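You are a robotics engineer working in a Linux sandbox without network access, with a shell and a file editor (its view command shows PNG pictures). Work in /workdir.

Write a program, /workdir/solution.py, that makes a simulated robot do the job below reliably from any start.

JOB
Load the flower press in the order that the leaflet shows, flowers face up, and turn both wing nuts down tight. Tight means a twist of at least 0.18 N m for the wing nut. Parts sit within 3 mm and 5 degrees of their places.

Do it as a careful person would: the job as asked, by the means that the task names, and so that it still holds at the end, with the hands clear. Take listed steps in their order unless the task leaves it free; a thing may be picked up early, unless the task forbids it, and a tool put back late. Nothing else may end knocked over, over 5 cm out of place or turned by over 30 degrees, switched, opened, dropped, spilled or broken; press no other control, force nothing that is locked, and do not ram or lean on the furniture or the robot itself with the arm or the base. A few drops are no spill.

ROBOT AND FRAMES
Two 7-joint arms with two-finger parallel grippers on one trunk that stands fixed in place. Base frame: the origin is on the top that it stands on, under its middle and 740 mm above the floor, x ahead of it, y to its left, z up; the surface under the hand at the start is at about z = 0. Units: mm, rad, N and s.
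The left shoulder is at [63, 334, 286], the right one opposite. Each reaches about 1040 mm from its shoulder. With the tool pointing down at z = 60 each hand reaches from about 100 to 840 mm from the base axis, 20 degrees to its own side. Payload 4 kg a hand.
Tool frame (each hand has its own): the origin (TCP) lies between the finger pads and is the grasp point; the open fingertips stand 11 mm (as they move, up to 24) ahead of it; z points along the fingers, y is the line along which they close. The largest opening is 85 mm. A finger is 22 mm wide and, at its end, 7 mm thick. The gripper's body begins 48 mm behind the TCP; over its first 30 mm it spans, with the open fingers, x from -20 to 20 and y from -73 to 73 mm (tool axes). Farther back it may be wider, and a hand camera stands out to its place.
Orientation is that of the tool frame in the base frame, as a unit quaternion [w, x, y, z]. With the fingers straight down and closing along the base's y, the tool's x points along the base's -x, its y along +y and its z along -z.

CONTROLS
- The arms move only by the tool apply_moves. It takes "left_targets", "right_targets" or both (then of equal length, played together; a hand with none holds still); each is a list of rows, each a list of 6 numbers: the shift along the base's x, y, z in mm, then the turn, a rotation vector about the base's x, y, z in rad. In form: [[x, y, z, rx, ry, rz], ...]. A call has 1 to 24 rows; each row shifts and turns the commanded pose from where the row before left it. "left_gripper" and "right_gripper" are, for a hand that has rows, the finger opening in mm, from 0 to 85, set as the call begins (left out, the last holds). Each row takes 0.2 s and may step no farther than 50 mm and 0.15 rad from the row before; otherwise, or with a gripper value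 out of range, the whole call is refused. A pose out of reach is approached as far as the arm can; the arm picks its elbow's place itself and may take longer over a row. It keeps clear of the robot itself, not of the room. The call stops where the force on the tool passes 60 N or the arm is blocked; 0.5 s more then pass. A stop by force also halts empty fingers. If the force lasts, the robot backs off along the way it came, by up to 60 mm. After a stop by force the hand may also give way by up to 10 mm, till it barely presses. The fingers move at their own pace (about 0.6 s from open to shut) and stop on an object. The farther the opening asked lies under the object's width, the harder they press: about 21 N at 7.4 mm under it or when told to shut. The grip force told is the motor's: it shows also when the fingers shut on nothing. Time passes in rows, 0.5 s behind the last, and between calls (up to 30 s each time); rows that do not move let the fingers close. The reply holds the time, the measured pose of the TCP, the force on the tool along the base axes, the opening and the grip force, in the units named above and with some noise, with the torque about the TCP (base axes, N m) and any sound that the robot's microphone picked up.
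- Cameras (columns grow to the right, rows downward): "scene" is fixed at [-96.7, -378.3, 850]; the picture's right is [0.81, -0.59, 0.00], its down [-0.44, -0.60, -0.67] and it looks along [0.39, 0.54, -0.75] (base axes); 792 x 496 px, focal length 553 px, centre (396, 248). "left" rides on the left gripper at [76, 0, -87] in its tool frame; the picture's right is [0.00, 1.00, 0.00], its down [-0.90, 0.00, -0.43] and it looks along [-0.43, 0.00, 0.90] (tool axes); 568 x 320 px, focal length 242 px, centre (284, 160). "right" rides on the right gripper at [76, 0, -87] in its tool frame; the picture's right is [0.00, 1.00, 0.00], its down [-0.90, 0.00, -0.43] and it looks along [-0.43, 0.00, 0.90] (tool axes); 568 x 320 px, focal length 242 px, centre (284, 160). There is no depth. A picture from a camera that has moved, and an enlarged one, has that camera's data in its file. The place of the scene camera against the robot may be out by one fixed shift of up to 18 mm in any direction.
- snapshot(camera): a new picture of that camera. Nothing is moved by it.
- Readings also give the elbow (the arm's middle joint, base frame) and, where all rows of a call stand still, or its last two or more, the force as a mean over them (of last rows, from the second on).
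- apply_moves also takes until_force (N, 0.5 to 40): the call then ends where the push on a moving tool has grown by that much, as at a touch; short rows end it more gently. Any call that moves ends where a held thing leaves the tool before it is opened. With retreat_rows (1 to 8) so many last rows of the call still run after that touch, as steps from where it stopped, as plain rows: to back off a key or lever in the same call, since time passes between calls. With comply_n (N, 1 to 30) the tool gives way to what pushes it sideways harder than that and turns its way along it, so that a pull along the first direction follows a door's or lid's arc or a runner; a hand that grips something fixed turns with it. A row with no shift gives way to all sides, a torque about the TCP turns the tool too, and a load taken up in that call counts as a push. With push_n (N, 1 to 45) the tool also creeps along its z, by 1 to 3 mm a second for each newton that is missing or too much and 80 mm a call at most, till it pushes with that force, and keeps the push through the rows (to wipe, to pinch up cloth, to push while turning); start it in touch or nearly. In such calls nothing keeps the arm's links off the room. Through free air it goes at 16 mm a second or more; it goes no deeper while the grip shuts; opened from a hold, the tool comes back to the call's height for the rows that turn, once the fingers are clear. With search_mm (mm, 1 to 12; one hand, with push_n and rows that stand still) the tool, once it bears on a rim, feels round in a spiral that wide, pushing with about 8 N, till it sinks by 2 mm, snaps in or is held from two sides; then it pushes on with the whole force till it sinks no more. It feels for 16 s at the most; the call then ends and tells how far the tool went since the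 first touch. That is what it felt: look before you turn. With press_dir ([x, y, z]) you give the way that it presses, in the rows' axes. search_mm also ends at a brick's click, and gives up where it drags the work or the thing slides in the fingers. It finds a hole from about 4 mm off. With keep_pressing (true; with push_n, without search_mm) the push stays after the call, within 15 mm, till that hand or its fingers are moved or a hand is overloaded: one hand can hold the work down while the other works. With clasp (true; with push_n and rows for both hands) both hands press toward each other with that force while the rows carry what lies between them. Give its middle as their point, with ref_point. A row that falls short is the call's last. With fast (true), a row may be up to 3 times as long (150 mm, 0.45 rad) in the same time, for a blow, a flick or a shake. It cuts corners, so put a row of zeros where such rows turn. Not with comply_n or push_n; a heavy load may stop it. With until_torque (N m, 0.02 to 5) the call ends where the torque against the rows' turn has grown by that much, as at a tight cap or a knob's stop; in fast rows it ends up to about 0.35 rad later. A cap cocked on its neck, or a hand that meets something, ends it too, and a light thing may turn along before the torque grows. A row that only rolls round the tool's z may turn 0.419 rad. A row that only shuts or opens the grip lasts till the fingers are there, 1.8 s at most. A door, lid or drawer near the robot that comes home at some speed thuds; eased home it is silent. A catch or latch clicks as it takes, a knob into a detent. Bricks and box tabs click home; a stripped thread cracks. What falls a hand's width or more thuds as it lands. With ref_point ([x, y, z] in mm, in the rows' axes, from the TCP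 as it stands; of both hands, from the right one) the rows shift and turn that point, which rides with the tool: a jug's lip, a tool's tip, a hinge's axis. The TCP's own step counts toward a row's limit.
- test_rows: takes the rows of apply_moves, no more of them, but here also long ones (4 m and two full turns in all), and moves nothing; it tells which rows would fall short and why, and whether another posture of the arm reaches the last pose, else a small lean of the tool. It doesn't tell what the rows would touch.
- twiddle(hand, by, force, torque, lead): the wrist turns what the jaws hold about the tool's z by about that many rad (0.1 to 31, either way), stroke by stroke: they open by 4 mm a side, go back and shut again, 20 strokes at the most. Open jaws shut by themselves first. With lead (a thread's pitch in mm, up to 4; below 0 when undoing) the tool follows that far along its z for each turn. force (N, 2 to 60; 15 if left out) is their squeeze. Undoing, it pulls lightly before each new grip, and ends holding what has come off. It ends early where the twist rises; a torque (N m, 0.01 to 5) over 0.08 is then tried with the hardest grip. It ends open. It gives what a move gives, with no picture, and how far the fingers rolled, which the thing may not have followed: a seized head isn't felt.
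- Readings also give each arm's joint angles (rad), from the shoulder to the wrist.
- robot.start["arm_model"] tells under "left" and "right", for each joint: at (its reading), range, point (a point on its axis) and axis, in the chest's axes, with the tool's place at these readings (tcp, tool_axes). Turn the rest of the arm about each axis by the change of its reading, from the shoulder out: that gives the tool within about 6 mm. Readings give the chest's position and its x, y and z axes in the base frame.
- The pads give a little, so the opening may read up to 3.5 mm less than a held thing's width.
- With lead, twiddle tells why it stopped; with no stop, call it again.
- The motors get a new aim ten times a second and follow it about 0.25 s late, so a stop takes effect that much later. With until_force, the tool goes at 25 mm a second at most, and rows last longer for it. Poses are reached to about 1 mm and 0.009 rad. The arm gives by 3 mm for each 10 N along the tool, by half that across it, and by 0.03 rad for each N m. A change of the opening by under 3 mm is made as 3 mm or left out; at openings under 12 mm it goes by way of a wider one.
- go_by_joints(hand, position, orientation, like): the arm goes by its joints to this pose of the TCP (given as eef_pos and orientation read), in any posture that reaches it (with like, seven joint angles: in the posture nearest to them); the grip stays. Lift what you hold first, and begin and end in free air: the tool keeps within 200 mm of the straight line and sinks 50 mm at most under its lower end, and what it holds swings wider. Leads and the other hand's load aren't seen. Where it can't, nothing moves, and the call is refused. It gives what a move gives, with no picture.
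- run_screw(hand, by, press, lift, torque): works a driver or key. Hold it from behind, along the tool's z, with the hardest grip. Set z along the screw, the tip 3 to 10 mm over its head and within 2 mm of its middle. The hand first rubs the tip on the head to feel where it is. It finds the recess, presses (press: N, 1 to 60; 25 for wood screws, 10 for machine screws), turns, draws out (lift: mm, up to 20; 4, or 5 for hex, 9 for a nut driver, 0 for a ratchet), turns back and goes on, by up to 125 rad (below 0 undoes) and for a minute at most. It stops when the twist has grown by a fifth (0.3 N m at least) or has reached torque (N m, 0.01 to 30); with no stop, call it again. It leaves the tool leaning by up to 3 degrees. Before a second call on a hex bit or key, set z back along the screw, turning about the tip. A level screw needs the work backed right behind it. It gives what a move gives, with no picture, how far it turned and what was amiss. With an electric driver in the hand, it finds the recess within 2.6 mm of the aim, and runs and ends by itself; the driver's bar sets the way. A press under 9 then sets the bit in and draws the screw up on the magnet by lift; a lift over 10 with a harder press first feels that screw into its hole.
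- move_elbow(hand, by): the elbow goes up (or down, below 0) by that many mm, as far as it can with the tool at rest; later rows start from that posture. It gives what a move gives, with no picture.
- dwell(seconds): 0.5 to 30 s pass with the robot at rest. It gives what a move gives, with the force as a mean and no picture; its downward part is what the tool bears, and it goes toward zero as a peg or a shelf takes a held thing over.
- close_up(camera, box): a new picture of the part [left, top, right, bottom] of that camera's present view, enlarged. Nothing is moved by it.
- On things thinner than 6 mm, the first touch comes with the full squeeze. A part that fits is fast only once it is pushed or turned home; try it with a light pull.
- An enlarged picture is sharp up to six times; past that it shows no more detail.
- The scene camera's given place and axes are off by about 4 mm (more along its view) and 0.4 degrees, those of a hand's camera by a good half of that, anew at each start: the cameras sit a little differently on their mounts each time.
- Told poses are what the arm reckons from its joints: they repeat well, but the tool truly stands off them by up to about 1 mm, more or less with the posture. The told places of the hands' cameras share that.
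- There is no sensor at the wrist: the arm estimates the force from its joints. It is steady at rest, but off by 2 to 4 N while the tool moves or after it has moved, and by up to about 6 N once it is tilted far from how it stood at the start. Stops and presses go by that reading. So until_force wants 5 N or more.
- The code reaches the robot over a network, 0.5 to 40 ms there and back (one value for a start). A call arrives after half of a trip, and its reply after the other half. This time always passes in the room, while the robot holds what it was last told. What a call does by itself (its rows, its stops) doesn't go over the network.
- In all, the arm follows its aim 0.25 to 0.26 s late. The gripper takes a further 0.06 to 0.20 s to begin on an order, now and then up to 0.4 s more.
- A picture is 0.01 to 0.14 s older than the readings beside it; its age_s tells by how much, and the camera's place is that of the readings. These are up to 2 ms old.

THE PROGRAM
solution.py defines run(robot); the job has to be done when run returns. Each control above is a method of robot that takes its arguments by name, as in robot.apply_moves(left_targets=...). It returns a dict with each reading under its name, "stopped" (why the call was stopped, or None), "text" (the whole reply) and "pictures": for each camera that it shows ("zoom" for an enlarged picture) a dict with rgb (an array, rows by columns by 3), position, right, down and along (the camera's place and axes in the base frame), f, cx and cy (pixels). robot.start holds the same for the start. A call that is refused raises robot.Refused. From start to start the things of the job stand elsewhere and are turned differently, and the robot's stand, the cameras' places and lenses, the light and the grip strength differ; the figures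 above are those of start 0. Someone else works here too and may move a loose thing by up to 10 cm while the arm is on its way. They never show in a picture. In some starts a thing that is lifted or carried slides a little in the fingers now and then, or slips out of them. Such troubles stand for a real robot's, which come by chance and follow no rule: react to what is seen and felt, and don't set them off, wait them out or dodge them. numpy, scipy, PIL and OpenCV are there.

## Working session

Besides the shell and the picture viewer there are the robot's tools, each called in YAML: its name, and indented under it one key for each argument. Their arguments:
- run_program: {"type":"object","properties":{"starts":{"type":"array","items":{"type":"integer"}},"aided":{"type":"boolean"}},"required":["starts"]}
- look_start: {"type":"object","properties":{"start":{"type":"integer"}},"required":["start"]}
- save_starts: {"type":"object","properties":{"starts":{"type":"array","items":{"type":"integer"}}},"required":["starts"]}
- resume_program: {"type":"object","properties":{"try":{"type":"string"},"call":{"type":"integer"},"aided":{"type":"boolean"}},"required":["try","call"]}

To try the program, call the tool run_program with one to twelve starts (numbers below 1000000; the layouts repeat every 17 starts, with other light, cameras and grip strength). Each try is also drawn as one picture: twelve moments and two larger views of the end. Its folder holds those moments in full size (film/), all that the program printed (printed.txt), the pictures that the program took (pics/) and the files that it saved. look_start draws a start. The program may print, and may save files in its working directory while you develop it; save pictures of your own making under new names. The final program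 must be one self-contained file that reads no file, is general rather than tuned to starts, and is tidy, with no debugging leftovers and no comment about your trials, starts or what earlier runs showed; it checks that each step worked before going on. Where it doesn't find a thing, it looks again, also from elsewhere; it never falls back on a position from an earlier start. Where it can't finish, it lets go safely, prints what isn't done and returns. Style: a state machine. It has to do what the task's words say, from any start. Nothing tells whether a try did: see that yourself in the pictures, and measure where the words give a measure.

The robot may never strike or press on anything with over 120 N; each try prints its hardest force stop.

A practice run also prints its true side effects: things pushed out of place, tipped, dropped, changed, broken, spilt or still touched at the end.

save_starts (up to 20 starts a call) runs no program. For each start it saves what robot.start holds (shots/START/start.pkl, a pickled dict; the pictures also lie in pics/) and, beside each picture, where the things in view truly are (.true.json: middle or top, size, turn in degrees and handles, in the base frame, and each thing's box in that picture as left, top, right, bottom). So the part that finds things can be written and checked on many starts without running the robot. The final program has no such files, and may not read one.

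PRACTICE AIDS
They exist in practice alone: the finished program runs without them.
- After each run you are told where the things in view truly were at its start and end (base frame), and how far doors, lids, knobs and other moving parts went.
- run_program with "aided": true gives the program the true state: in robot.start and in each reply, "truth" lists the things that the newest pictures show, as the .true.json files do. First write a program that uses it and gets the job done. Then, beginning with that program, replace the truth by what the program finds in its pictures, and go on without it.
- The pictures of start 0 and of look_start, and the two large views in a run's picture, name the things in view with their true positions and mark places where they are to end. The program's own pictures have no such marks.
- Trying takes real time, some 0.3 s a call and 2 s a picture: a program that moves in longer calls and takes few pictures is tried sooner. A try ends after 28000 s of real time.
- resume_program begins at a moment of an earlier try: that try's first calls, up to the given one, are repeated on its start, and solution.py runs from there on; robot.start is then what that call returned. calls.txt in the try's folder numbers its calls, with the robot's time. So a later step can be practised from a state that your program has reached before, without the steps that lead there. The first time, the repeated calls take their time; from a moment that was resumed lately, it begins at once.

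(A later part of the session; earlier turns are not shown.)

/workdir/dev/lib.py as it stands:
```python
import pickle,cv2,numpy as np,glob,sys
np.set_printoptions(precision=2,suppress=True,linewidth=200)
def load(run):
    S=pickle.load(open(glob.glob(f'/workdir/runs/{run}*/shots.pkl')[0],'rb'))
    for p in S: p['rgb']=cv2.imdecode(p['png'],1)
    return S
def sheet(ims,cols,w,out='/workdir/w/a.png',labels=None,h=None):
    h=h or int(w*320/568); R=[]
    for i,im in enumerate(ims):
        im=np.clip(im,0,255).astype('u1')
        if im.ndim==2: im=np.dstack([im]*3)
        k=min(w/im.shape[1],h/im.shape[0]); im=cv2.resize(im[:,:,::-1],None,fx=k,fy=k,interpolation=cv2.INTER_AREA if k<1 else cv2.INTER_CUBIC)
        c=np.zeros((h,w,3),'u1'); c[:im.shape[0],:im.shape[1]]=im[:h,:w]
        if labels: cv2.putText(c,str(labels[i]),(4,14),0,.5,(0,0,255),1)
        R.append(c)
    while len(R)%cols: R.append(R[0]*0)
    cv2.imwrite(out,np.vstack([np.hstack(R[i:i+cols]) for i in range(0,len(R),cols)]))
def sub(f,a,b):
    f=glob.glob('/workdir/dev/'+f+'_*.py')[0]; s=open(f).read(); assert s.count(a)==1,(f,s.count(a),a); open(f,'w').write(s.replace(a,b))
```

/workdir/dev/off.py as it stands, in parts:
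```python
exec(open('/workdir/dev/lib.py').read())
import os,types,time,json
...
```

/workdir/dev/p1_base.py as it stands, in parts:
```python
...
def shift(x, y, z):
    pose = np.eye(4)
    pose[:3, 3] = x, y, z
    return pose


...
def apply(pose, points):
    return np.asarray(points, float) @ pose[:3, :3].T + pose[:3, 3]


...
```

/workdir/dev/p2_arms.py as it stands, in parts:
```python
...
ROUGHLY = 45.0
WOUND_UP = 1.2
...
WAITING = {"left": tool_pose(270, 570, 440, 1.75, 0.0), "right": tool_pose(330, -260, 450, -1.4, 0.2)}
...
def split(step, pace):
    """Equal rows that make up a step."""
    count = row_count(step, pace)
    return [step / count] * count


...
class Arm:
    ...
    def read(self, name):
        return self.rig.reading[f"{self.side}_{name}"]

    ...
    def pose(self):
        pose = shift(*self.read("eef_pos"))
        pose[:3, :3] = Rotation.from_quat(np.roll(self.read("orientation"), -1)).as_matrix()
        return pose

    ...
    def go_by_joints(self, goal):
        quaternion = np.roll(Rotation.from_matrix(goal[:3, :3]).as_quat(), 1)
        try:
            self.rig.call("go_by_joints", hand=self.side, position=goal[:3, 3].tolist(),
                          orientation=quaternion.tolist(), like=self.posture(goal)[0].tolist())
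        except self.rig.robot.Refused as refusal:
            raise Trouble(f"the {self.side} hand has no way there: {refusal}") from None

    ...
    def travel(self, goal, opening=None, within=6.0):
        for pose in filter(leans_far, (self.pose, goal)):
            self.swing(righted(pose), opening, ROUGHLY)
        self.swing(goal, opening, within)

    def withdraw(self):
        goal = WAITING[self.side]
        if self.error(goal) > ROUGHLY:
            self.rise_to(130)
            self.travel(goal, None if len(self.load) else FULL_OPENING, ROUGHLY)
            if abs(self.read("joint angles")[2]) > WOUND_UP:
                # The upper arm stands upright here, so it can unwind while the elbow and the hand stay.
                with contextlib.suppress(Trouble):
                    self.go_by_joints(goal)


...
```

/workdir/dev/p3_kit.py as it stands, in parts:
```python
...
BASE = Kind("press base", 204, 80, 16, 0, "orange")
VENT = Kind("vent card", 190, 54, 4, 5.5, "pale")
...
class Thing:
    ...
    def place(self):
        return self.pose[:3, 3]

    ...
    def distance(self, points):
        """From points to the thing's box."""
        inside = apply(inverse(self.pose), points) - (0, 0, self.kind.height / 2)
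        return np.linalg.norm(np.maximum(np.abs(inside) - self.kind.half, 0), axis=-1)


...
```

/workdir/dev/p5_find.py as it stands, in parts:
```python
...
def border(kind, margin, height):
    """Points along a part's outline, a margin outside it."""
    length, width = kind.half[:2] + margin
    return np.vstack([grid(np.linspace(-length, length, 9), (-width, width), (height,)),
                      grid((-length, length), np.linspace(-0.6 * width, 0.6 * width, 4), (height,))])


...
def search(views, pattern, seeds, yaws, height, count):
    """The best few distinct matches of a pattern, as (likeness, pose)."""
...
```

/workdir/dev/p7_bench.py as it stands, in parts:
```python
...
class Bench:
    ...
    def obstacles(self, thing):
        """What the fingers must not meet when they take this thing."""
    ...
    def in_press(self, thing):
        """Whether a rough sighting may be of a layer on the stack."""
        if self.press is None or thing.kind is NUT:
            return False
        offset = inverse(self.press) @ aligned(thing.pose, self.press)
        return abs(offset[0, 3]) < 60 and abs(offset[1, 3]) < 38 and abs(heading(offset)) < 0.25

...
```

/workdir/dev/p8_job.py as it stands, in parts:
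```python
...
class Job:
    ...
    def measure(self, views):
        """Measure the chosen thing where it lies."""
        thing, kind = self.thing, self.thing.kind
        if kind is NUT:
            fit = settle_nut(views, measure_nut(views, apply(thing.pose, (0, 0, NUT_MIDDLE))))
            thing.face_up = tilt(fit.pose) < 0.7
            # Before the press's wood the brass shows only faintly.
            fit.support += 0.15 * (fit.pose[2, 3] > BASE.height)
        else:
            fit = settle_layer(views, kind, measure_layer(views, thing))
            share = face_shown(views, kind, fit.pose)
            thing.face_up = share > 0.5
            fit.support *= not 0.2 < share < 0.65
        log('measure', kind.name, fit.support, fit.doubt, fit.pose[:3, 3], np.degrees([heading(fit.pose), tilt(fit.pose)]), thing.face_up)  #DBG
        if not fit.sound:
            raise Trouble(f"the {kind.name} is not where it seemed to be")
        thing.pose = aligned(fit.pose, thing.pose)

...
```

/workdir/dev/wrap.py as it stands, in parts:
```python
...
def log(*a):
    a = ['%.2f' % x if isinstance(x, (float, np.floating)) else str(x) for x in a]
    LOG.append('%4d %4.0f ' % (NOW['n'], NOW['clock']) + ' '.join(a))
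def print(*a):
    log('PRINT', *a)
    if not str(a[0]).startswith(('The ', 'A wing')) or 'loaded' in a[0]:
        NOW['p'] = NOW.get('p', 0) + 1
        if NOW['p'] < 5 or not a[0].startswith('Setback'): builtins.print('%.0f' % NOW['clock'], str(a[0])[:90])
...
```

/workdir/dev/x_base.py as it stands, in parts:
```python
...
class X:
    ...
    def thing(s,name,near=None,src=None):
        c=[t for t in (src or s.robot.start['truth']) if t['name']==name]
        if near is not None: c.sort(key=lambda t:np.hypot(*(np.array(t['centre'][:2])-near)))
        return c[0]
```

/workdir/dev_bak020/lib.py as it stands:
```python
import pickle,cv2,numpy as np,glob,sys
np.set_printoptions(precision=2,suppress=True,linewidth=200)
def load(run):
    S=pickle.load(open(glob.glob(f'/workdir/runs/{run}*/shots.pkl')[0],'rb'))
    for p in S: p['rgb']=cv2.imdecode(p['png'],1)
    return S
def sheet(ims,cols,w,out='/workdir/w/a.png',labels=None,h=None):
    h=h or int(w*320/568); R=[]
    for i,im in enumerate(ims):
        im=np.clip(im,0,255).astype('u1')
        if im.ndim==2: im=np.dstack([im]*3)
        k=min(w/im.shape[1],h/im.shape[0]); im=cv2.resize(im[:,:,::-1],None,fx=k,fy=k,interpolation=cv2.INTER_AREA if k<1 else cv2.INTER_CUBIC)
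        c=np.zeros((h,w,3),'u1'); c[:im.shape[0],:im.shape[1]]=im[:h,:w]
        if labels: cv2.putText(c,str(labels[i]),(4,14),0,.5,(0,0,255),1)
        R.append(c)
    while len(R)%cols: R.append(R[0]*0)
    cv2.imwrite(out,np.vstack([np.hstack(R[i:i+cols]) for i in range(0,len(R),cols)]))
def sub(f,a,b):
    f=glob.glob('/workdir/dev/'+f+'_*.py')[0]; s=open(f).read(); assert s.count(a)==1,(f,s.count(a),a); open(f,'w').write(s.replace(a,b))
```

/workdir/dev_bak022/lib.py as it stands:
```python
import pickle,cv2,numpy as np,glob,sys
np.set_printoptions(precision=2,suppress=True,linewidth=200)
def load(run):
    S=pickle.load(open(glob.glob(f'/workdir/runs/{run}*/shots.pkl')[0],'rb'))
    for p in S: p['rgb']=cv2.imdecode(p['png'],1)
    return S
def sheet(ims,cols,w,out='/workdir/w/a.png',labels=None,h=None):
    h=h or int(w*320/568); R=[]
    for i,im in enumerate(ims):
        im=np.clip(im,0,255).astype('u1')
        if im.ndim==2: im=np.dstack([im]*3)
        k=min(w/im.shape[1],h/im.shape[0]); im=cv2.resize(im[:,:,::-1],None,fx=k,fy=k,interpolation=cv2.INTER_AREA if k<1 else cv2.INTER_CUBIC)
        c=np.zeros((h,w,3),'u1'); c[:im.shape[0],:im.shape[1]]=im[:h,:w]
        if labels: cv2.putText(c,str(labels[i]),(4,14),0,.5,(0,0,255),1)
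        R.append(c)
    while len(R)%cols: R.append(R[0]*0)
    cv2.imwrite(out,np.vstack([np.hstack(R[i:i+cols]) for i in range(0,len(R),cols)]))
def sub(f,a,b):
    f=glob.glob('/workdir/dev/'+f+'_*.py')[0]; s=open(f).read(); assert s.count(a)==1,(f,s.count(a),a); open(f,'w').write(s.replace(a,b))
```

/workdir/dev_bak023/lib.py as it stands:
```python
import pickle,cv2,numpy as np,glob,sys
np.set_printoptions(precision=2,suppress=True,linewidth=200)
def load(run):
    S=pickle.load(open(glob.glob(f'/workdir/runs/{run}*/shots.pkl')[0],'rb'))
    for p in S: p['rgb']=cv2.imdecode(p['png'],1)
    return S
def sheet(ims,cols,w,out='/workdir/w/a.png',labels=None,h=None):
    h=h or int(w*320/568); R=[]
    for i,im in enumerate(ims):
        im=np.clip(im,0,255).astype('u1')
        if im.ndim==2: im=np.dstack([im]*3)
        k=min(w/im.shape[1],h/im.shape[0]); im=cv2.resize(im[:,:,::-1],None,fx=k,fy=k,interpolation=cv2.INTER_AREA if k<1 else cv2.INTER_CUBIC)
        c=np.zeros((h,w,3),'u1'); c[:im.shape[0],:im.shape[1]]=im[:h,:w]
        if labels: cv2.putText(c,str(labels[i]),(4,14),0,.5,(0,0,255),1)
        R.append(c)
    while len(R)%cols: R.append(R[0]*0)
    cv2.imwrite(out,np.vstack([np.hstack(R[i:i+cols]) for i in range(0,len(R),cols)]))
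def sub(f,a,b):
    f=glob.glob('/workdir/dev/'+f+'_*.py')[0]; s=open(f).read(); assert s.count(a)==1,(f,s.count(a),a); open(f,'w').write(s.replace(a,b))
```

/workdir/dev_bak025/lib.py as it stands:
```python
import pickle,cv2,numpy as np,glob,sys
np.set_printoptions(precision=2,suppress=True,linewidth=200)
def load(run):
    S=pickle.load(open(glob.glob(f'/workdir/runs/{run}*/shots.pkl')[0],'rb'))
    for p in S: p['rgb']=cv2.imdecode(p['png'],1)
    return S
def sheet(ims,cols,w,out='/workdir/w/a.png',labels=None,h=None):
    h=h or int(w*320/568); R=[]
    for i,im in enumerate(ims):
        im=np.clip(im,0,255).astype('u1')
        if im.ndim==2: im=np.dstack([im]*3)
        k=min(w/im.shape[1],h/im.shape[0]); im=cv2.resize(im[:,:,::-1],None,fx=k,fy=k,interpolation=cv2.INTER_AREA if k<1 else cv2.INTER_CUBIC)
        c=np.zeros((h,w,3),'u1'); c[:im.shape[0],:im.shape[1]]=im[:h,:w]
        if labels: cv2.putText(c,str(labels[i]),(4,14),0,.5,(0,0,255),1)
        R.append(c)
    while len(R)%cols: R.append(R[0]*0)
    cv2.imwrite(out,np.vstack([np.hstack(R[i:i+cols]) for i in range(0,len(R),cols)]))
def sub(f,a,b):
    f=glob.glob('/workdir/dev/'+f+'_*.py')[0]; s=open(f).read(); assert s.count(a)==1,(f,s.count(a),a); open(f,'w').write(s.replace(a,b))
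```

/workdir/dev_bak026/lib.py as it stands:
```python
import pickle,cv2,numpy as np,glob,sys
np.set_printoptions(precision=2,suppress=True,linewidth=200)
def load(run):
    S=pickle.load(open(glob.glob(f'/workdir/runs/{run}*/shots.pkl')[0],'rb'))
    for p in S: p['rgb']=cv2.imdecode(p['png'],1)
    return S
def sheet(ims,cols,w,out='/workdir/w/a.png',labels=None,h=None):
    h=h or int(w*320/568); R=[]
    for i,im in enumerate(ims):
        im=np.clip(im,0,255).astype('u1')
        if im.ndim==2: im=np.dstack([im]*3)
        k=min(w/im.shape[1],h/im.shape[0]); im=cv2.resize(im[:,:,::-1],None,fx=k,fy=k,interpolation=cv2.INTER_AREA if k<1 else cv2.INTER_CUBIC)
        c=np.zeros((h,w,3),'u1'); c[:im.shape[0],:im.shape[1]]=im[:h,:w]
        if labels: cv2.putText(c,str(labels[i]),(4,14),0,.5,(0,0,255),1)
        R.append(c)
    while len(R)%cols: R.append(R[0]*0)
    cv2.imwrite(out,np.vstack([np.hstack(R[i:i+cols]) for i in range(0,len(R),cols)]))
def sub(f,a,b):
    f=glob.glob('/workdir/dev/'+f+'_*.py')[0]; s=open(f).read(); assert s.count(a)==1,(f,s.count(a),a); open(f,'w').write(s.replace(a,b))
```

```bash
cd /workdir && python3 - <<'E'
exec(open('dev/lib.py').read())
sub('p2','''            if abs(self.read("joint angles")[2]) > WOUND_UP:
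                # The upper arm stands upright here, so it can unwind while the elbow and the hand stay.
                with contextlib.suppress(Trouble):
                    self.go_by_joints(goal)
''','''            if abs(self.read("joint angles")[2]) > WOUND_UP and not len(self.load):
                self.unwind()
''')
sub('p2','''    def withdraw(self):
''','''    def unwind(self):
        """With the upper arm turned half round, the shoulder would soon meet its stop. A step ahead turns it back."""
        with contextlib.suppress(Trouble):
            self.go_by_joints(shift(140, 0, -60) @ WAITING[self.side])
        self.travel(WAITING[self.side], within=ROUGHLY)

    def withdraw(self):
''')
E
grep -n "def border" -A10 dev/p*.py; cat dev/p6_grips.py; grep -n "in_press" dev/p*.py
```

```text
dev/p5_find.py:10:def border(kind, margin, height):
dev/p5_find.py-11-    """Points along a part's outline, a margin outside it."""
dev/p5_find.py-12-    length, width = kind.half[:2] + margin
dev/p5_find.py-13-    return np.vstack([grid(np.linspace(-length, length, 9), (-width, width), (height,)),
dev/p5_find.py-14-                      grid((-length, length), np.linspace(-0.6 * width, 0.6 * width, 4), (height,))])
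dev/p5_find.py-15-
dev/p5_find.py-16-
dev/p5_find.py-17-def petals(kind):
dev/p5_find.py-18-    """Points on each of the flowers, or doilies, that a layer has on its face."""
dev/p5_find.py-19-    return np.array([grid(np.add(x, (-8, -6, 6, 8)), (-2, 0, 2), (kind.height,)) for x in kind.spots])
dev/p5_find.py-20-


# ---------------------------------------------------------------------------------------------
# Choosing a hand, a grip and places to look from
# ---------------------------------------------------------------------------------------------

# How high a thing's underside is carried, to pass over the posts and the knob.
CARRY_HEIGHT = 88.0

# How high the fingertips stand over a gripped thing's underside.
NUT_TIPS, BACKED_TIPS, CARD_TIPS = 5.0, -1.2, -4.8

# Openings of the fingers that pass a nut's wings, and that pass its hub but not its flange.
WINGS_CLEAR, HUB_CLEAR = 47.0, 18.3

# How high the TCP stands over a nut's underside when the fingertips bear on its flange.
ON_FLANGE = 25.5


def part_of(thing, kind):
    """A thing itself, an upright nut's wings, or a toppled nut's wing tips with x the way that its top points."""
    pose = thing.pose
    if kind is WING_FACES:
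        return Thing(kind, raised(pose, OVER_HUB))
    if kind is WING_TIPS:
        return Thing(kind, flat_pose(*apply(pose, (0, 0, WING_TIP))[:2], max(pose[2, 3] - 11, 0.0),
                                     np.arctan2(pose[1, 2], pose[0, 2])))
    return thing


@dataclass(frozen=True)
class Grip:
    arm: Arm
    part: Kind
    along: float
    yaw: float
    lean: float
    opening: float

    @property
    def makeshift(self):
        """Whether it only serves to carry a nut to a better place."""
        return self.part is WING_FACES or self.part is WING_TIPS and bool(self.yaw or self.lean)

    def hold(self, thing):
        """The tool's pose in the gripped part's frame, with the fingertips at most brushing the table."""
        thing, kind = part_of(thing, self.part), self.part
        lowest = NUT_TIPS if kind is NUT else BACKED_TIPS if kind is BOARD or thing.backed else CARD_TIPS
        hold = (tool_pose(self.along, 0, lowest + FINGER_HALF_WIDTH * np.sin(self.lean), self.yaw, self.lean)
                @ shift(0, 0, -fingertip(kind.width)))
        tips = apply(thing.pose @ hold, finger_outline(kind.width))
        return raised(hold, max(0.0, BACKED_TIPS - tips[:, 2].min()))

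    def pose(self, thing, above=0.0):
        return part_of(thing, self.part).pose @ raised(self.hold(thing), above)


def finger_outline(opening):
    """Points round both fingers, the tips' first."""
    return np.array([(x, side * (opening / 2 + y), fingertip(opening) - height)
                     for height, thickness in ((0, 7), (8, 9), (16, 13), (30, 19), (45, 25)) for side in (-1, 1)
                     for y in (0, thickness) for x in (-FINGER_HALF_WIDTH, 0, FINGER_HALF_WIDTH)])


def load_balls(kind, hold):
    """Small balls round the edge of a held thing, in the tool frame."""
    points = apply(inverse(hold), border(kind, 0, kind.height / 2))
    return np.c_[points, np.full(len(points), 3.0)]


def easiest(arm, places, hold, kind):
    """Of the poses that a held thing may be given, the one that the arm reaches best, as (strain, pose)."""
    load = load_balls(kind, hold)
    return min(((arm.strain(place @ hold, kind.width + 14, load), place) for place in places), key=first)


def easiest_stroke(arm, post):
    """The yaw at which a clockwise half turn on a post is best begun, as (strain, yaw)."""
    yaws = np.arange(24) * np.pi / 12
    poses = [tool_pose(post[0], post[1], post[2] + 18, yaw) for yaw in yaws]
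    strains = np.array([arm.strain(pose, WINGS_CLEAR) for pose in poses])
    last_joint = np.array([arm.posture(pose)[0][6] for pose in poses])
    strains += 10 * (np.abs(last_joint - np.roll(last_joint, 1)) > np.pi)
    strokes = np.array([np.roll(strains, back) for back in range(-1, 13)])
    return min(zip(strokes.max(axis=0) + 0.2 * strokes.mean(axis=0), yaws))


def clutter(views, points):
    """The share of some points under which even the clearest picture shows more than the bare mat."""
    labels = [view.colours_at(points) for view in views]
    return min([np.mean(seen > LABEL["mat"]) for seen in labels if np.all(seen != UNSEEN)], default=0.0)


def possible_grips(arms, thing):
    """A nut is best taken by its hub, and anything else across its width."""
    part = thing.kind if thing.kind is not NUT else WING_FACES if thing.face_up else WING_TIPS
    hub = itertools.product(arms, [NUT] * (part is WING_FACES), (0,), (-NUT_FLAT, np.pi - NUT_FLAT), (0,), (40, 32, 26))
    across = itertools.product(arms, [part], [x for x in (0, -12, 12, -24, 24) if abs(x) < part.length / 3],
                               (0, np.pi), (0, 0.2, 0.35, 0.5, 0.65), part.width + np.array([14, 9, 5]))
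    return itertools.starmap(Grip, itertools.chain(hub, across))


def choose_grip(arms, thing, obstacles, goal_strain, views=(), failed=()):
    """The grip that is easiest at the thing and at its goal and leaves the fingers room, as (cost, grip)."""
    best = np.inf, None
    for grip in possible_grips(arms, thing):
        thin_and_backed = grip.part.height < 5 and part_of(thing, grip.part).backed
        cost = (4.0 if thin_and_backed else 0.8) * grip.lean + abs(grip.along) / 50 + 1.5 * grip.makeshift
        cost += 0.4 * (grip.along * np.cos(grip.yaw) < -5 - 100 * grip.lean ** 2)
        cost += max(0, grip.part.width + 14 - grip.opening) / 25
        cost += np.linalg.norm(thing.place - grip.arm.shoulder) / 1500
        cost += sum(0.6 * (other.makeshift == grip.makeshift) for other in failed)
        cost += sum(0.4 * (other.along == grip.along) + 0.2 * (other.opening == grip.opening)
                    for other in failed if other.arm is grip.arm)
        if cost >= best[0]:
            continue
        pose = grip.pose(thing)
        cost += 0.1 * abs(wrap(heading(pose) - heading(grip.arm.pose)))
        fingers = apply(pose, finger_outline(grip.opening))
        room = min([other.distance(fingers).min() for other in obstacles], default=np.inf)
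        cost += max(0.0, 4 - room) ** 2 / (4 if thing.kind is NUT else 8) + 2 * clutter(views, fingers[:12])
        cost += grip.arm.strain(pose, grip.opening)
        if cost < best[0]:
            cost += 0.3 * grip.arm.strain(raised(pose, 120), grip.opening) + goal_strain(grip)
        if cost < best[0]:
            best = cost, grip
    return best


def turned_over(thing):
    """The same layer, described with its other face up."""
    return Thing(thing.kind, thing.pose @ shift(0, 0, thing.kind.height) @ DOWN)


def way_out(thing, obstacles):
    """The sideways shift that takes a card downhill, or else to where it has most room."""
    def room(way):
        edges = apply(thing.pose, grid(np.linspace(-80, 80, 9), (-27, 27), (0,))) + way
        return min(np.mean(np.minimum(other.distance(edges), 15)) for other in obstacles) - 5 * way[2]

    return max((side * 40 * thing.pose[:3, 1] for side in ENDS), key=room) * (1, 1, 0)


def viewpoints(arm, pose, ahead, aside):
    """Two easy poses a good way apart, if possible one to each side of this one; the nearer comes first."""
    axes, pairs = turn(0, 0, heading(pose)), []
    both_sides = (-aside, aside), (aside - 10, aside + 45), (10 - aside, -45 - aside)
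    for sides, up, back in itertools.product(both_sides, (0, 50), (0, 30, 60, 90)):
        poses = [shift(*apply(axes, (ahead - back, side, up))) @ pose for side in sides]
        cost = 0.8 * bool(sum(sides)) + up / 100 + back / 120
        pairs.append((cost + sum(arm.strain(each, arm.opening) for each in poses), poses))
    return sorted(min(pairs, key=first)[1], key=arm.error)


def hover_pose(arm, point):
    """An easy pose of the tool at a point, not far from its present yaw."""
    poses = [tool_pose(*point, yaw, lean) for yaw in np.arange(12) * np.pi / 6 for lean in (0.0, 0.3)]
    return min(poses, key=lambda pose: arm.strain(pose) + 0.1 * np.linalg.norm(difference(pose, arm.pose)[3:]))
dev/p7_bench.py:72:        return [thing for thing in things if thing.likeness > 0.6 and self.in_press(thing)] or things
dev/p7_bench.py:74:    def in_press(self, thing):
dev/p7_bench.py:147:        return thing.kind is self.wanted or not self.in_press(thing)
```

```bash
cd /workdir && python3 - <<'E'
exec(open('dev/lib.py').read())
sub('p7','''        return [thing for thing in things if thing.likeness > 0.6 and self.in_press(thing)] or things
''','''        sure = [thing for thing in things if thing.likeness > 0.6]
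        return list(filter(self.in_press, sure)) or list(filter(self.in_the_way, sure)) or things

    def in_the_way(self, thing):
        """Whether a vent card lies partly on the press or on another part. It must then go in before its twin."""
        rim = apply(thing.pose, border(VENT, 0, 0)) * (1, 1, 0)
        return thing.kind is VENT and any(other.distance(rim + (0, 0, other.place[2])).min() < 3
                                          for other in self.obstacles(thing))
''')
sub('p8','''            # Before the press's wood the brass shows only faintly.
            fit.support += 0.15 * (fit.pose[2, 3] > BASE.height)
''','''            # Before the press's wood the brass shows only faintly; under the table there is no nut.
            fit.support += 0.15 * (fit.pose[2, 3] > BASE.height) - (fit.pose[2, 3] < -9)
''')
E
sed -n 74,175p runs/027_start140/log.txt | cut -c1-200 | grep -v STATE
```

```text
 148  164 STOP apply_moves stopped in row 7 (right hand): the held thing left the tool; the commanded pose is now the measured one
 148  164 PRINT Setback: the right hand stopped in row 7 (right hand): the held thing left the tool
 157  172 leaflet 0.84 [554.5    0.83]
 157  172 survey [378.4  -31.74   0.35] ('vent', [255.0, 238.0], 1.0, True) ('felt', [434.0, 124.0], 1.0, True) ('dais', [348.0, -379.0], 1.0, True) ('top ', [475.0, -273.0], 0.96, True) ('wing', [295
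 157  172 choose felt pad [434.04 123.55  10.  ] True 0.34 left felt pad 0 0 0 68
 165  183 measure felt pad 0.94 0.09 [437.56 116.28   0.  ] [103.52   0.  ] True
 165  183 grip left felt pad 0 0 0 68
 168  185 measure felt pad 0.93 0.09 [437.48 116.18   0.  ] [103.59   0.  ] True
 170  188 down -0.63 0.94
 171  189 closed 54.00
 173  191 hold 0.95 0.19 1.55 [ 0.34 -0.17  0.26  0.    0.01 -0.  ]
 179  200 hold 0.95 0.16 1.63 [ 0.41  0.11  0.63 -0.   -0.01  0.  ]
 181  202 hold 0.91 0.16 1.73 [-0.07  0.28 -0.78 -0.    0.01  0.  ]
 181  202 press 0.98 0.10 [378.37 -30.76   0.43] 100.94 False False
 185  206 hold 0.86 0.19 0.72 [ 0.07 -0.06 -0.69 -0.   -0.   -0.  ]
 190  210 in (0, 0) -0.10 [ 1.02 -0.34 48.9  -0.34 -0.08 -0.51] [-0.2, -0.1, 0.9]
 191  210 hold 0.85 0.18 0.75 [ 0.52 -0.1   0.08 -0.   -0.01 -0.  ]
 192  211 seat 0.11 0.28 [-0.8, -0.9, 1.7]
 195  214 press 1.00 0.30 [378.37 -31.1    0.66] 100.85 False False
 195  214 inspect 0.93 True [-0.55  0.51  0.96 -0.01 -0.   -0.  ]
 195  214 PRINT The felt pad is in the press.
 195  214 choose daisy blotter [ 347.75 -378.73   10.  ] True 1.03 right daisy blotter 0 0 0.20 68
 213  236 measure daisy blotter 0.96 0.12 [ 346.04 -378.57   12.  ] [119.99   0.  ] True
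 213  236 grip right daisy blotter 0 0 0.20 68
 216  238 measure daisy blotter 0.92 0.10 [ 345.55 -378.53   12.  ] [119.91   0.  ] True
 218  241 down 0.60 0.94
 219  242 closed 54.00
 221  244 hold 1.00 0.17 1.14 [0.66 1.09 0.9  0.   0.   0.  ]
 224  247 hold 1.00 0.16 0.48 [-0.03  0.14 -0.34  0.   -0.   -0.  ]
 226  250 hold 0.94 0.15 8.10 [-0.75 -0.07 -5.08 -0.    0.03  0.  ]
 226  250 press 0.98 0.44 [378.44 -31.78   0.7 ] 100.93 False False
 229  253 hold 0.94 0.16 0.53 [ 0.05 -0.16  0.1  -0.    0.    0.  ]
 234  257 in (0, 0) 0.84 [ 0.1   0.48 49.83  0.32  0.3   0.03] [-1.8, 0.7, 0.8]
 235  257 hold 0.94 0.21 12.73 [-0.68  0.07 -1.21 -0.    0.12 -0.  ]
 241  262 STOP apply_moves stopped in row 3 (right hand): the force on the tool changed by as much as was asked; the commanded pose now lies on the row's line, as far along as t
 241  262 in (2, 0) 10.08 [ 0.39 -0.46 59.12 -0.39 -0.5  -0.04] [-0.8, -2.4, 1.4]
 242  262 hold 0.96 0.23 0.77 [ 0.12 -0.01  0.   -0.    0.01  0.  ]
 248  267 STOP apply_moves stopped in row 4 (right hand): the force on the tool changed by as much as was asked; the commanded pose now lies on the row's line, as far along as t
 248  267 in (-2, 0) 9.94 [-0.17 -0.46 58.95  0.42 -0.04 -0.06] [-0.1, -1.5, 0.6]
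 249  267 hold 0.95 0.23 0.72 [ 0.05  0.01  0.02 -0.    0.01  0.  ]
 255  272 in (0, 1.6) 0.11 [ 0.09 -0.61 49.18  0.41 -0.59  0.01] [-1.6, -2.8, 1.6]
 256  272 hold 0.92 0.19 10.71 [ 0.15 -0.01  1.2   0.01 -0.1   0.  ]
 262  277 in (0, -1.6) 0.40 [-0.01 -0.05 49.42  0.44 -0.18  0.19] [-0.8, -1.0, 1.6]
 263  277 hold 0.95 0.23 15.99 [-0.53 -0.02 -1.6  -0.    0.15  0.  ]
 275  294 press 1.00 0.12 [379.76 -32.37   0.9 ] 100.00 False False
 282  309 STOP apply_moves stopped in row 7 (right hand): the held thing left the tool; the commanded pose is now the measured one
 282  309 SOUND heard: thud
 282  309 PRINT Setback: the right hand stopped in row 7 (right hand): the held thing left the tool
 291  317 leaflet 0.84 [554.5   6.5]
 291  317 survey [379.76 -32.37   0.9 ] ('vent', [255.0, 238.0], 1.0, True) ('top ', [476.0, -273.0], 0.96, True) ('wing', [295.0, -223.0], 0.94, True) ('dais', [401.0, -37.0], 0.91, False) ('wing', [
 291  317 choose daisy blotter [401.02 -36.65  10.  ] False 2.74 left daisy blotter 0 0 0 68
 300  329 measure daisy blotter 0.93 0.32 [402.48 -44.15  28.36] [48.9   1.03] False
 300  329 grip left daisy blotter 12 0 0 68
 303  332 measure daisy blotter 0.93 0.07 [402.96 -43.48  28.7 ] [48.86  1.2 ] False
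 306  335 down -0.60 0.88
 307  336 closed 54.00
 309  338 hold 0.92 0.07 0.72 [ 0.18  0.38  0.09  0.   -0.01  0.  ]
 317  347 hold 0.89 0.07 1.20 [ 0.08 -0.05 -0.9   0.   -0.   -0.  ]
 327  362 handover 12.63 1.05
 339  376 hold 0.95 0.39 1.98 [-2.53  1.9   0.78  0.   -0.    0.  ]
 346  385 hold 1.00 0.12 3.78 [-3.61  0.23 -0.25  0.    0.02  0.01]
 348  388 hold 0.96 0.12 0.53 [ 0.01  0.08 -0.21 -0.   -0.   -0.  ]
 348  388 press 0.96 0.39 [379.81 -32.81   0.99] 100.25 False False
 351  391 hold 0.97 0.12 0.37 [ 0.03 -0.08  0.33  0.    0.   -0.  ]
 356  396 STOP apply_moves stopped in row 4 (right hand): the force on the tool changed by as much as was asked; the commanded pose now lies on the row's line, as far along as t
 356  396 in (0, 0) 11.13 [-0.73  0.53 60.19 -0.01 -0.35  0.17] [-1.4, -1.4, -0.6]
 357  396 hold 0.91 0.15 0.97 [ 0.01  0.11 -0.29  0.    0.01 -0.  ]
 363  400 STOP apply_moves stopped in row 3 (right hand): the force on the tool changed by as much as was asked; the commanded pose now lies on the row's line, as far along as t
 363  400 in (2, 0) 9.83 [-0.4   0.62 58.9   0.11 -0.37  0.03] [0.0, -2.6, 0.8]
 364  400 hold 0.91 0.14 0.58 [-0.22  0.09  0.34  0.   -0.    0.  ]
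 370  405 STOP apply_moves stopped in row 4 (right hand): the force on the tool changed by as much as was asked; the commanded pose now lies on the row's line, as far along as t
 370  405 in (-2, 0) 10.74 [ 0.44 -1.39 59.81  0.04 -0.44  0.29] [-0.5, -2.3, 1.1]
 371  405 hold 0.91 0.13 1.21 [ 0.2  -0.18 -0.62 -0.    0.01 -0.  ]
 374  408 in (0, 1.6) -0.09 [ 0.68 -0.03 48.9   0.05  0.05 -0.69] [-0.6, -0.7, 0.8]
 375  408 hold 0.95 0.11 0.19 [-0.16  0.   -0.03  0.    0.    0.  ]
 376  409 seat 0.62 -8.14 [-1.8, -1.7, 1.0]
```

```bash
cd /workdir && grep -h " inspect " runs/027_*/log.txt runs/026_*/log.txt runs/023_*/log.txt | python3 -c "
import sys,re,numpy as np
Z=[]
for l in sys.stdin:
    m=re.search(r'\[(.*)\]',l)
    if m: Z.append([float(x) for x in m.group(1).split()])
Z=np.array(Z); print(len(Z)); print(np.percentile(Z[:,2],[0,1,5,25,50,75,95,99,100])); print(np.sort(Z[:,2])[-15:]); print(np.percentile(np.hypot(Z[:,0],Z[:,1]),[50,95,100]))"
grep -c "measure wing nut.*-[0-9][0-9]\.[0-9]*\] \[" runs/02[3-7]_*/log.txt | grep -v ":0"; grep -h "measure wing nut" runs/02[3-7]_*/log.txt | python3 -c "
import sys,re
for l in sys.stdin:
    z=float(re.search(r'\[([^\]]*)\]',l).group(1).split()[2])
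    if z<-4: print(l.strip())"
```

```text
178
[-1.21   -0.6084 -0.206   0.54    0.95    1.3475  2.276   3.8002  4.46  ]
[2.01 2.05 2.08 2.12 2.24 2.27 2.31 2.46 2.47 2.85 2.97 3.32 3.63 4.37
 4.46]
[0.71007043 1.29183794 2.97724705]
runs/024_start104/log.txt:2
runs/027_start149/log.txt:1
926 1034 measure wing nut 0.50 0.00 [659.89  -2.95 -10.36] [150.   0.] True
1034 1171 measure wing nut 0.16 0.00 [642.02  37.97 -24.65] [-89.24  71.84] False
776  816 measure wing nut 0.67 0.00 [141.63 142.62  -4.97] [73.29 34.07] True
781  823 measure wing nut 0.59 0.00 [139.67 140.07  -8.22] [47.86  0.  ] True
681  718 measure wing nut 0.61 0.00 [129.12  76.52 -15.81] [43.92  9.9 ] True
```

```bash
cd /workdir && for d in runs/027_*; do echo -n "$d "; grep -E " in \(" $d/log.txt | sed -E 's/.* in (\([^)]*\)) ([-0-9.]*).*/\1/' | tr -d ' ' | sed 's/(0,0)/0/' | tr '\n' ' '; echo; done; grep -E "calibrate [lr]| press " runs/027_start140/log.txt | head -24 | cut -c1-150; sed -n 1,200p dev/p5b_fit.py
```

```text
runs/027_start139 0 0 0 0 0 0 
runs/027_start140 0 0 0 0 (2,0) (-2,0) (0,1.6) (0,-1.6) 0 (2,0) (-2,0) (0,1.6) 0 (2,0) (-2,0) (0,1.6) 0 
runs/027_start141 0 0 0 0 0 0 
runs/027_start142 0 0 0 0 0 0 
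runs/027_start143 0 0 0 0 0 0 (2,0) (-2,0) (0,1.6) 
runs/027_start144 0 0 0 0 
runs/027_start145 0 0 0 (2,0) (-2,0) (0,1.6) 0 0 0 
runs/027_start146 0 0 0 (2,0) 0 0 0 
runs/027_start147 0 0 0 0 0 0 
runs/027_start148 0 0 0 0 0 (2,0) (-2,0) 0 
runs/027_start149 0 0 0 0 (2,0) (-2,0) 0 0 
runs/027_start150 0 0 0 0 0 0 
  14   20 sight press False [381.5  -35.27   0.  ]
  33   47 calibrate left 4 0.95 0.09 [376.73 -30.13   0.04] [-0.9  -0.61  3.86 -0.08  5.85  0.17]
  56   78 calibrate right 4 0.96 0.06 [376.67 -31.17  -0.03] [ 2.27 -2.33 -3.48 -4.85  2.69  0.6 ]
  78   98 press 0.75 0.10 [377.35 -31.54   0.37] 101.18 4.55 False
  91  110 press 1.00 0.11 [377.99 -31.73   0.27] 101.13 False False
 118  137 press 0.84 0.11 [377.88 -31.31   0.22] 101.21 2.69 False
 131  148 press 1.00 0.12 [378.4  -31.74   0.35] 101.13 False False
 181  202 press 0.98 0.10 [378.37 -30.76   0.43] 100.94 False False
 195  214 press 1.00 0.30 [378.37 -31.1    0.66] 100.85 False False
 226  250 press 0.98 0.44 [378.44 -31.78   0.7 ] 100.93 False False
 275  294 press 1.00 0.12 [379.76 -32.37   0.9 ] 100.00 False False
 348  388 press 0.96 0.39 [379.81 -32.81   0.99] 100.25 False False
 379  412 press 1.00 0.60 [379.28 -32.74   0.99] 100.08 False False
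 399  430 press 0.96 0.39 [379.92 -33.23   1.08] 100.16 False False
 433  454 press 1.00 0.37 [379.71 -33.3    1.02] 99.95 False False
 452  471 press 0.62 0.42 [379.82 -33.59   1.02] 99.96 False False
 465  481 press 0.00 1.00 [379.82 -33.59   1.02] 99.96 False False
 501  530 press 0.85 0.00 [380.8  -32.65   1.02] 99.82 False False
 511  537 press 0.85 0.00 [380.53 -32.57   1.02] 100.32 False False
 537  564 press 0.85 0.00 [380.63 -32.43   1.02] 100.10 False False
 563  592 press 0.86 0.00 [379.88 -31.8    1.02] 99.82 False False
 588  619 press 0.86 0.00 [380.46 -32.21   1.02] 99.53 False False
 613  646 press 0.85 0.00 [380.46 -32.21   1.02] 99.31 False False
 638  673 press 0.85 0.00 [380.44 -32.08   1.02] 98.88 False False


# ---------------------------------------------------------------------------------------------
# Measuring poses by edges
# ---------------------------------------------------------------------------------------------

# How far a pose may be off its first guess: the shift and the turn, in the part's own axes.
ON_TABLE = (10, 10, 0.3, 0.001, 0.001, 0.1)
UNMOVED = (1, 1, 0.3, 0.001, 0.001, 0.008)
ON_POSTS = (3, 3, 3, 0.01, 0.01, 0.03)
ANYHOW = (10, 10, 8, 0.12, 0.12, 0.1)
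IN_HAND = (8, 1.5, 5, 0.01, 0.15, 0.02)
MOUNT_SPREAD = (3, 3, 3, 0.005, 0.005, 0.005)


@dataclass
class Outline:
    """Points of a part's upper edges, the outward normals there, and the height of the walls below."""
    points: np.ndarray
    normals: np.ndarray
    wall: float
    colour: str


def circle(count):
    angles = (np.arange(count) + 0.5) * 2 * np.pi / count
    return np.c_[np.cos(angles), np.sin(angles), np.zeros(count)]


def outline_of(kind):
    length, width, _ = kind.half
    points, normals = [], []
    for side in (-1, 1):
        along = grid(np.linspace(4 - length, length - 4, 48), (side * width,), (kind.height,))
        across = grid((side * length,), np.linspace(3 - width, width - 3, 24), (kind.height,))
        points += [along, across]
        normals += [np.tile((0, side, 0), (len(along), 1)), np.tile((side, 0, 0), (len(across), 1))]
        if kind.hole:
            points.append(circle(20) * kind.hole + (side * POST_X, 0, kind.height))
            normals.append(-circle(20))
    return Outline(np.vstack(points), np.vstack(normals), kind.height, kind.colour)


def trace(view, outline, pose, camera, reach):
    """Find an outline's edges within some mm of where they are expected.

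    Returns how many of its points the picture covers, and for those with an edge: the points,
    the edge's pixels, its normals in the picture and its uncertainty in pixels.
    """
    def project(points):
        return view.project(apply(pose, points), camera)

    eye = apply(inverse(pose), camera[:3, 3])
    wall_shows = np.sum((eye - outline.points) * outline.normals, axis=1) > 0
    wall = np.linalg.norm(project(outline.points) - project(outline.points - (0, 0, outline.wall)), axis=1)
    points = outline.points - np.outer(wall_shows, (0, 0, outline.wall))
    pixels = project(points)
    across = (project(points + np.cross(outline.normals, (0, 0, 1))) - pixels)[:, ::-1] * (1, -1)
    across /= np.linalg.norm(across, axis=1, keepdims=True) + 1e-9
    across *= np.sign(np.sum(across * (project(points + outline.normals) - pixels), axis=1, keepdims=True))
    wall *= wall_shows * np.abs(np.sum(across * (pixels - project(outline.points)), axis=1)) / (wall + 1e-9)

    span = max(2.0, reach * view.focal / np.median(np.linalg.norm(eye - points, axis=1)))
    offsets = np.arange(-np.ceil(span) - 3, np.ceil(span) + 3.1, 0.5)
    lines = pixels[:, None] + across[:, None] * offsets[:, None]
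    covered = view.shows(lines)[:, np.abs(offsets) <= 3].all(axis=1)
    colour = sum(view.sample(view.rgb, lines + across[:, None, ::-1] * (side, -side)) for side in (-1, 0, 1)) / 3
    tones = view.sample(view.tones, lines)
    contrast = np.where(wall[:, None] > 1.5, 150 * np.linalg.norm(tones[:, 4:, :2] - tones[:, :-4, :2], axis=2),
                        np.linalg.norm(colour[:, 4:] - colour[:, :-4], axis=2))
    middle, spread = np.array(COLOURS[outline.colour])
    own = np.exp(-np.sum(((tones - middle) / spread)[..., :2] ** 2, axis=2) / 12)
    own = np.maximum(own, view.sample(np.float32(view.labels == LABEL[outline.colour]), lines))
    merit = (np.sqrt(contrast[:, 4:-4]) * np.minimum(own[:, :-12], own[:, 1:-11] + 0.3) * view.shows(lines)[:, 6:-6]
             * np.exp(-0.5 * (offsets[6:-6] / span) ** 2))
    peaks = (contrast[:, 4:-4] >= contrast[:, 3:-5]) & (contrast[:, 4:-4] > contrast[:, 5:-3])
    best = np.argmax(merit * peaks, axis=1)
    rows = np.arange(len(points))
    found = covered & ((merit * peaks)[rows, best] > 1.8)
    before, peak, after = (contrast[rows, best + 4 + step] for step in (-1, 0, 1))
    offset = offsets[best + 6] + 0.25 * (after - before) / np.maximum(2 * peak - before - after, 1e-6)
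    doubt = 0.35 + np.minimum(wall, 2.5) * 0.5 + 4 / np.maximum(peak, 1)
    return covered.sum(), (points[found], (pixels + across * offset[:, None])[found], across[found], doubt[found])


@dataclass
class Fit:
    pose: np.ndarray
    support: float
    doubt: float = 0.0
    mount: np.ndarray = None

    @property
    def sound(self):
        return self.support > 0.6 and self.doubt < 0.8


def fit_edges(views, outline, guess, spread, reach=8.0, calibrate=False):
    """The pose that best explains the edges in some pictures; on request also the camera's mount."""
    spread = np.r_[spread, MOUNT_SPREAD if calibrate else ()]
    state = np.zeros(len(spread))

    def cameras(state):
        return [view.pose @ nudge(state[6:]) if calibrate else view.pose for view in views]

    def misses(state, edges):
        pose = guess @ nudge(state[:6])
        return np.concatenate([np.sum((view.project(apply(pose, points), camera) - pixels) * across, axis=1) / doubt
                               for view, camera, (points, pixels, across, doubt) in zip(views, cameras(state), edges)])

    for stage in (reach, reach / 2, 2.0, 1.0):
        covered, edges = zip(*[trace(view, outline, guess @ nudge(state[:6]), camera, stage)
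                               for view, camera in zip(views, cameras(state))])
        for tolerance in (4 * stage, 2 * stage, max(stage, 1.5), max(stage / 2, 1.5)):
            miss = misses(state, edges)
            slopes = np.transpose([(misses(state + step * 1e-3, edges) - miss) / 1e-3 for step in np.diag(spread)])
            weights = 0.25 / (1 + (miss / tolerance) ** 2) ** 2
            firmness = slopes.T @ (slopes * weights[:, None]) + np.eye(len(spread))
            state -= spread * np.linalg.solve(firmness, slopes.T @ (weights * miss) + state / spread)
    hits = np.split(np.abs(misses(state, edges)) < 3, np.cumsum([len(points) for points, *_ in edges]))
    support = min([hit.sum() / count for hit, count in zip(hits, covered) if count > 30], default=0.0)
    doubt = (spread * np.sqrt(np.diag(np.linalg.inv(firmness))))[:2].max()
    mount = views[0].arm.mount @ nudge(state[6:]) if calibrate else None
    return Fit(guess @ nudge(state[:6]), support, doubt, mount)
```

```bash
cd /workdir && cat > w/th.py <<'E'
import re,glob,sys,numpy as np
np.set_printoptions(precision=1,suppress=True,linewidth=200)
for f in sorted(sum([glob.glob(f'runs/{a}_*/log.txt') for a in sys.argv[1:]],[])):
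    cal={};last=None;out=[];side=None
    for l in open(f):
        w=l.split()
        if len(w)<4: continue
        v=lambda i=0:np.array(re.findall(r'\[([^\]]*)\]',l)[i].split(),float)
        if w[2]=='calibrate': cal[w[3]]=v()
        if w[2]=='grip' and len(w)>4: side=w[3] if w[3] in('left','right') else w[4]
        if w[2]=='press': last=v(); yaw=np.radians(float(l.split(']')[1].split()[0]))
        if w[2]=='in':
            p=re.search(r'\(.*?\)',l).group(0).replace(' ','')
            if p=='(0,0)':
                d=last-cal[side]; c,s=np.cos(yaw),np.sin(yaw)
                out.append(f'| {side[0]} {c*d[0]+s*d[1]:.1f},{-s*d[0]+c*d[1]:.1f},{d[2]:.1f}')
            else: out.append(p)
    print(f[5:17],' '.join(out))
E
python3 w/th.py 027 026 023 022
```

```text
Traceback (most recent call last):
  File "/workdir/w/th.py", line 15, in <module>
    d=last-cal[side]; c,s=np.cos(yaw),np.sin(yaw)
           ~~~^^^^^^
KeyError: None
```

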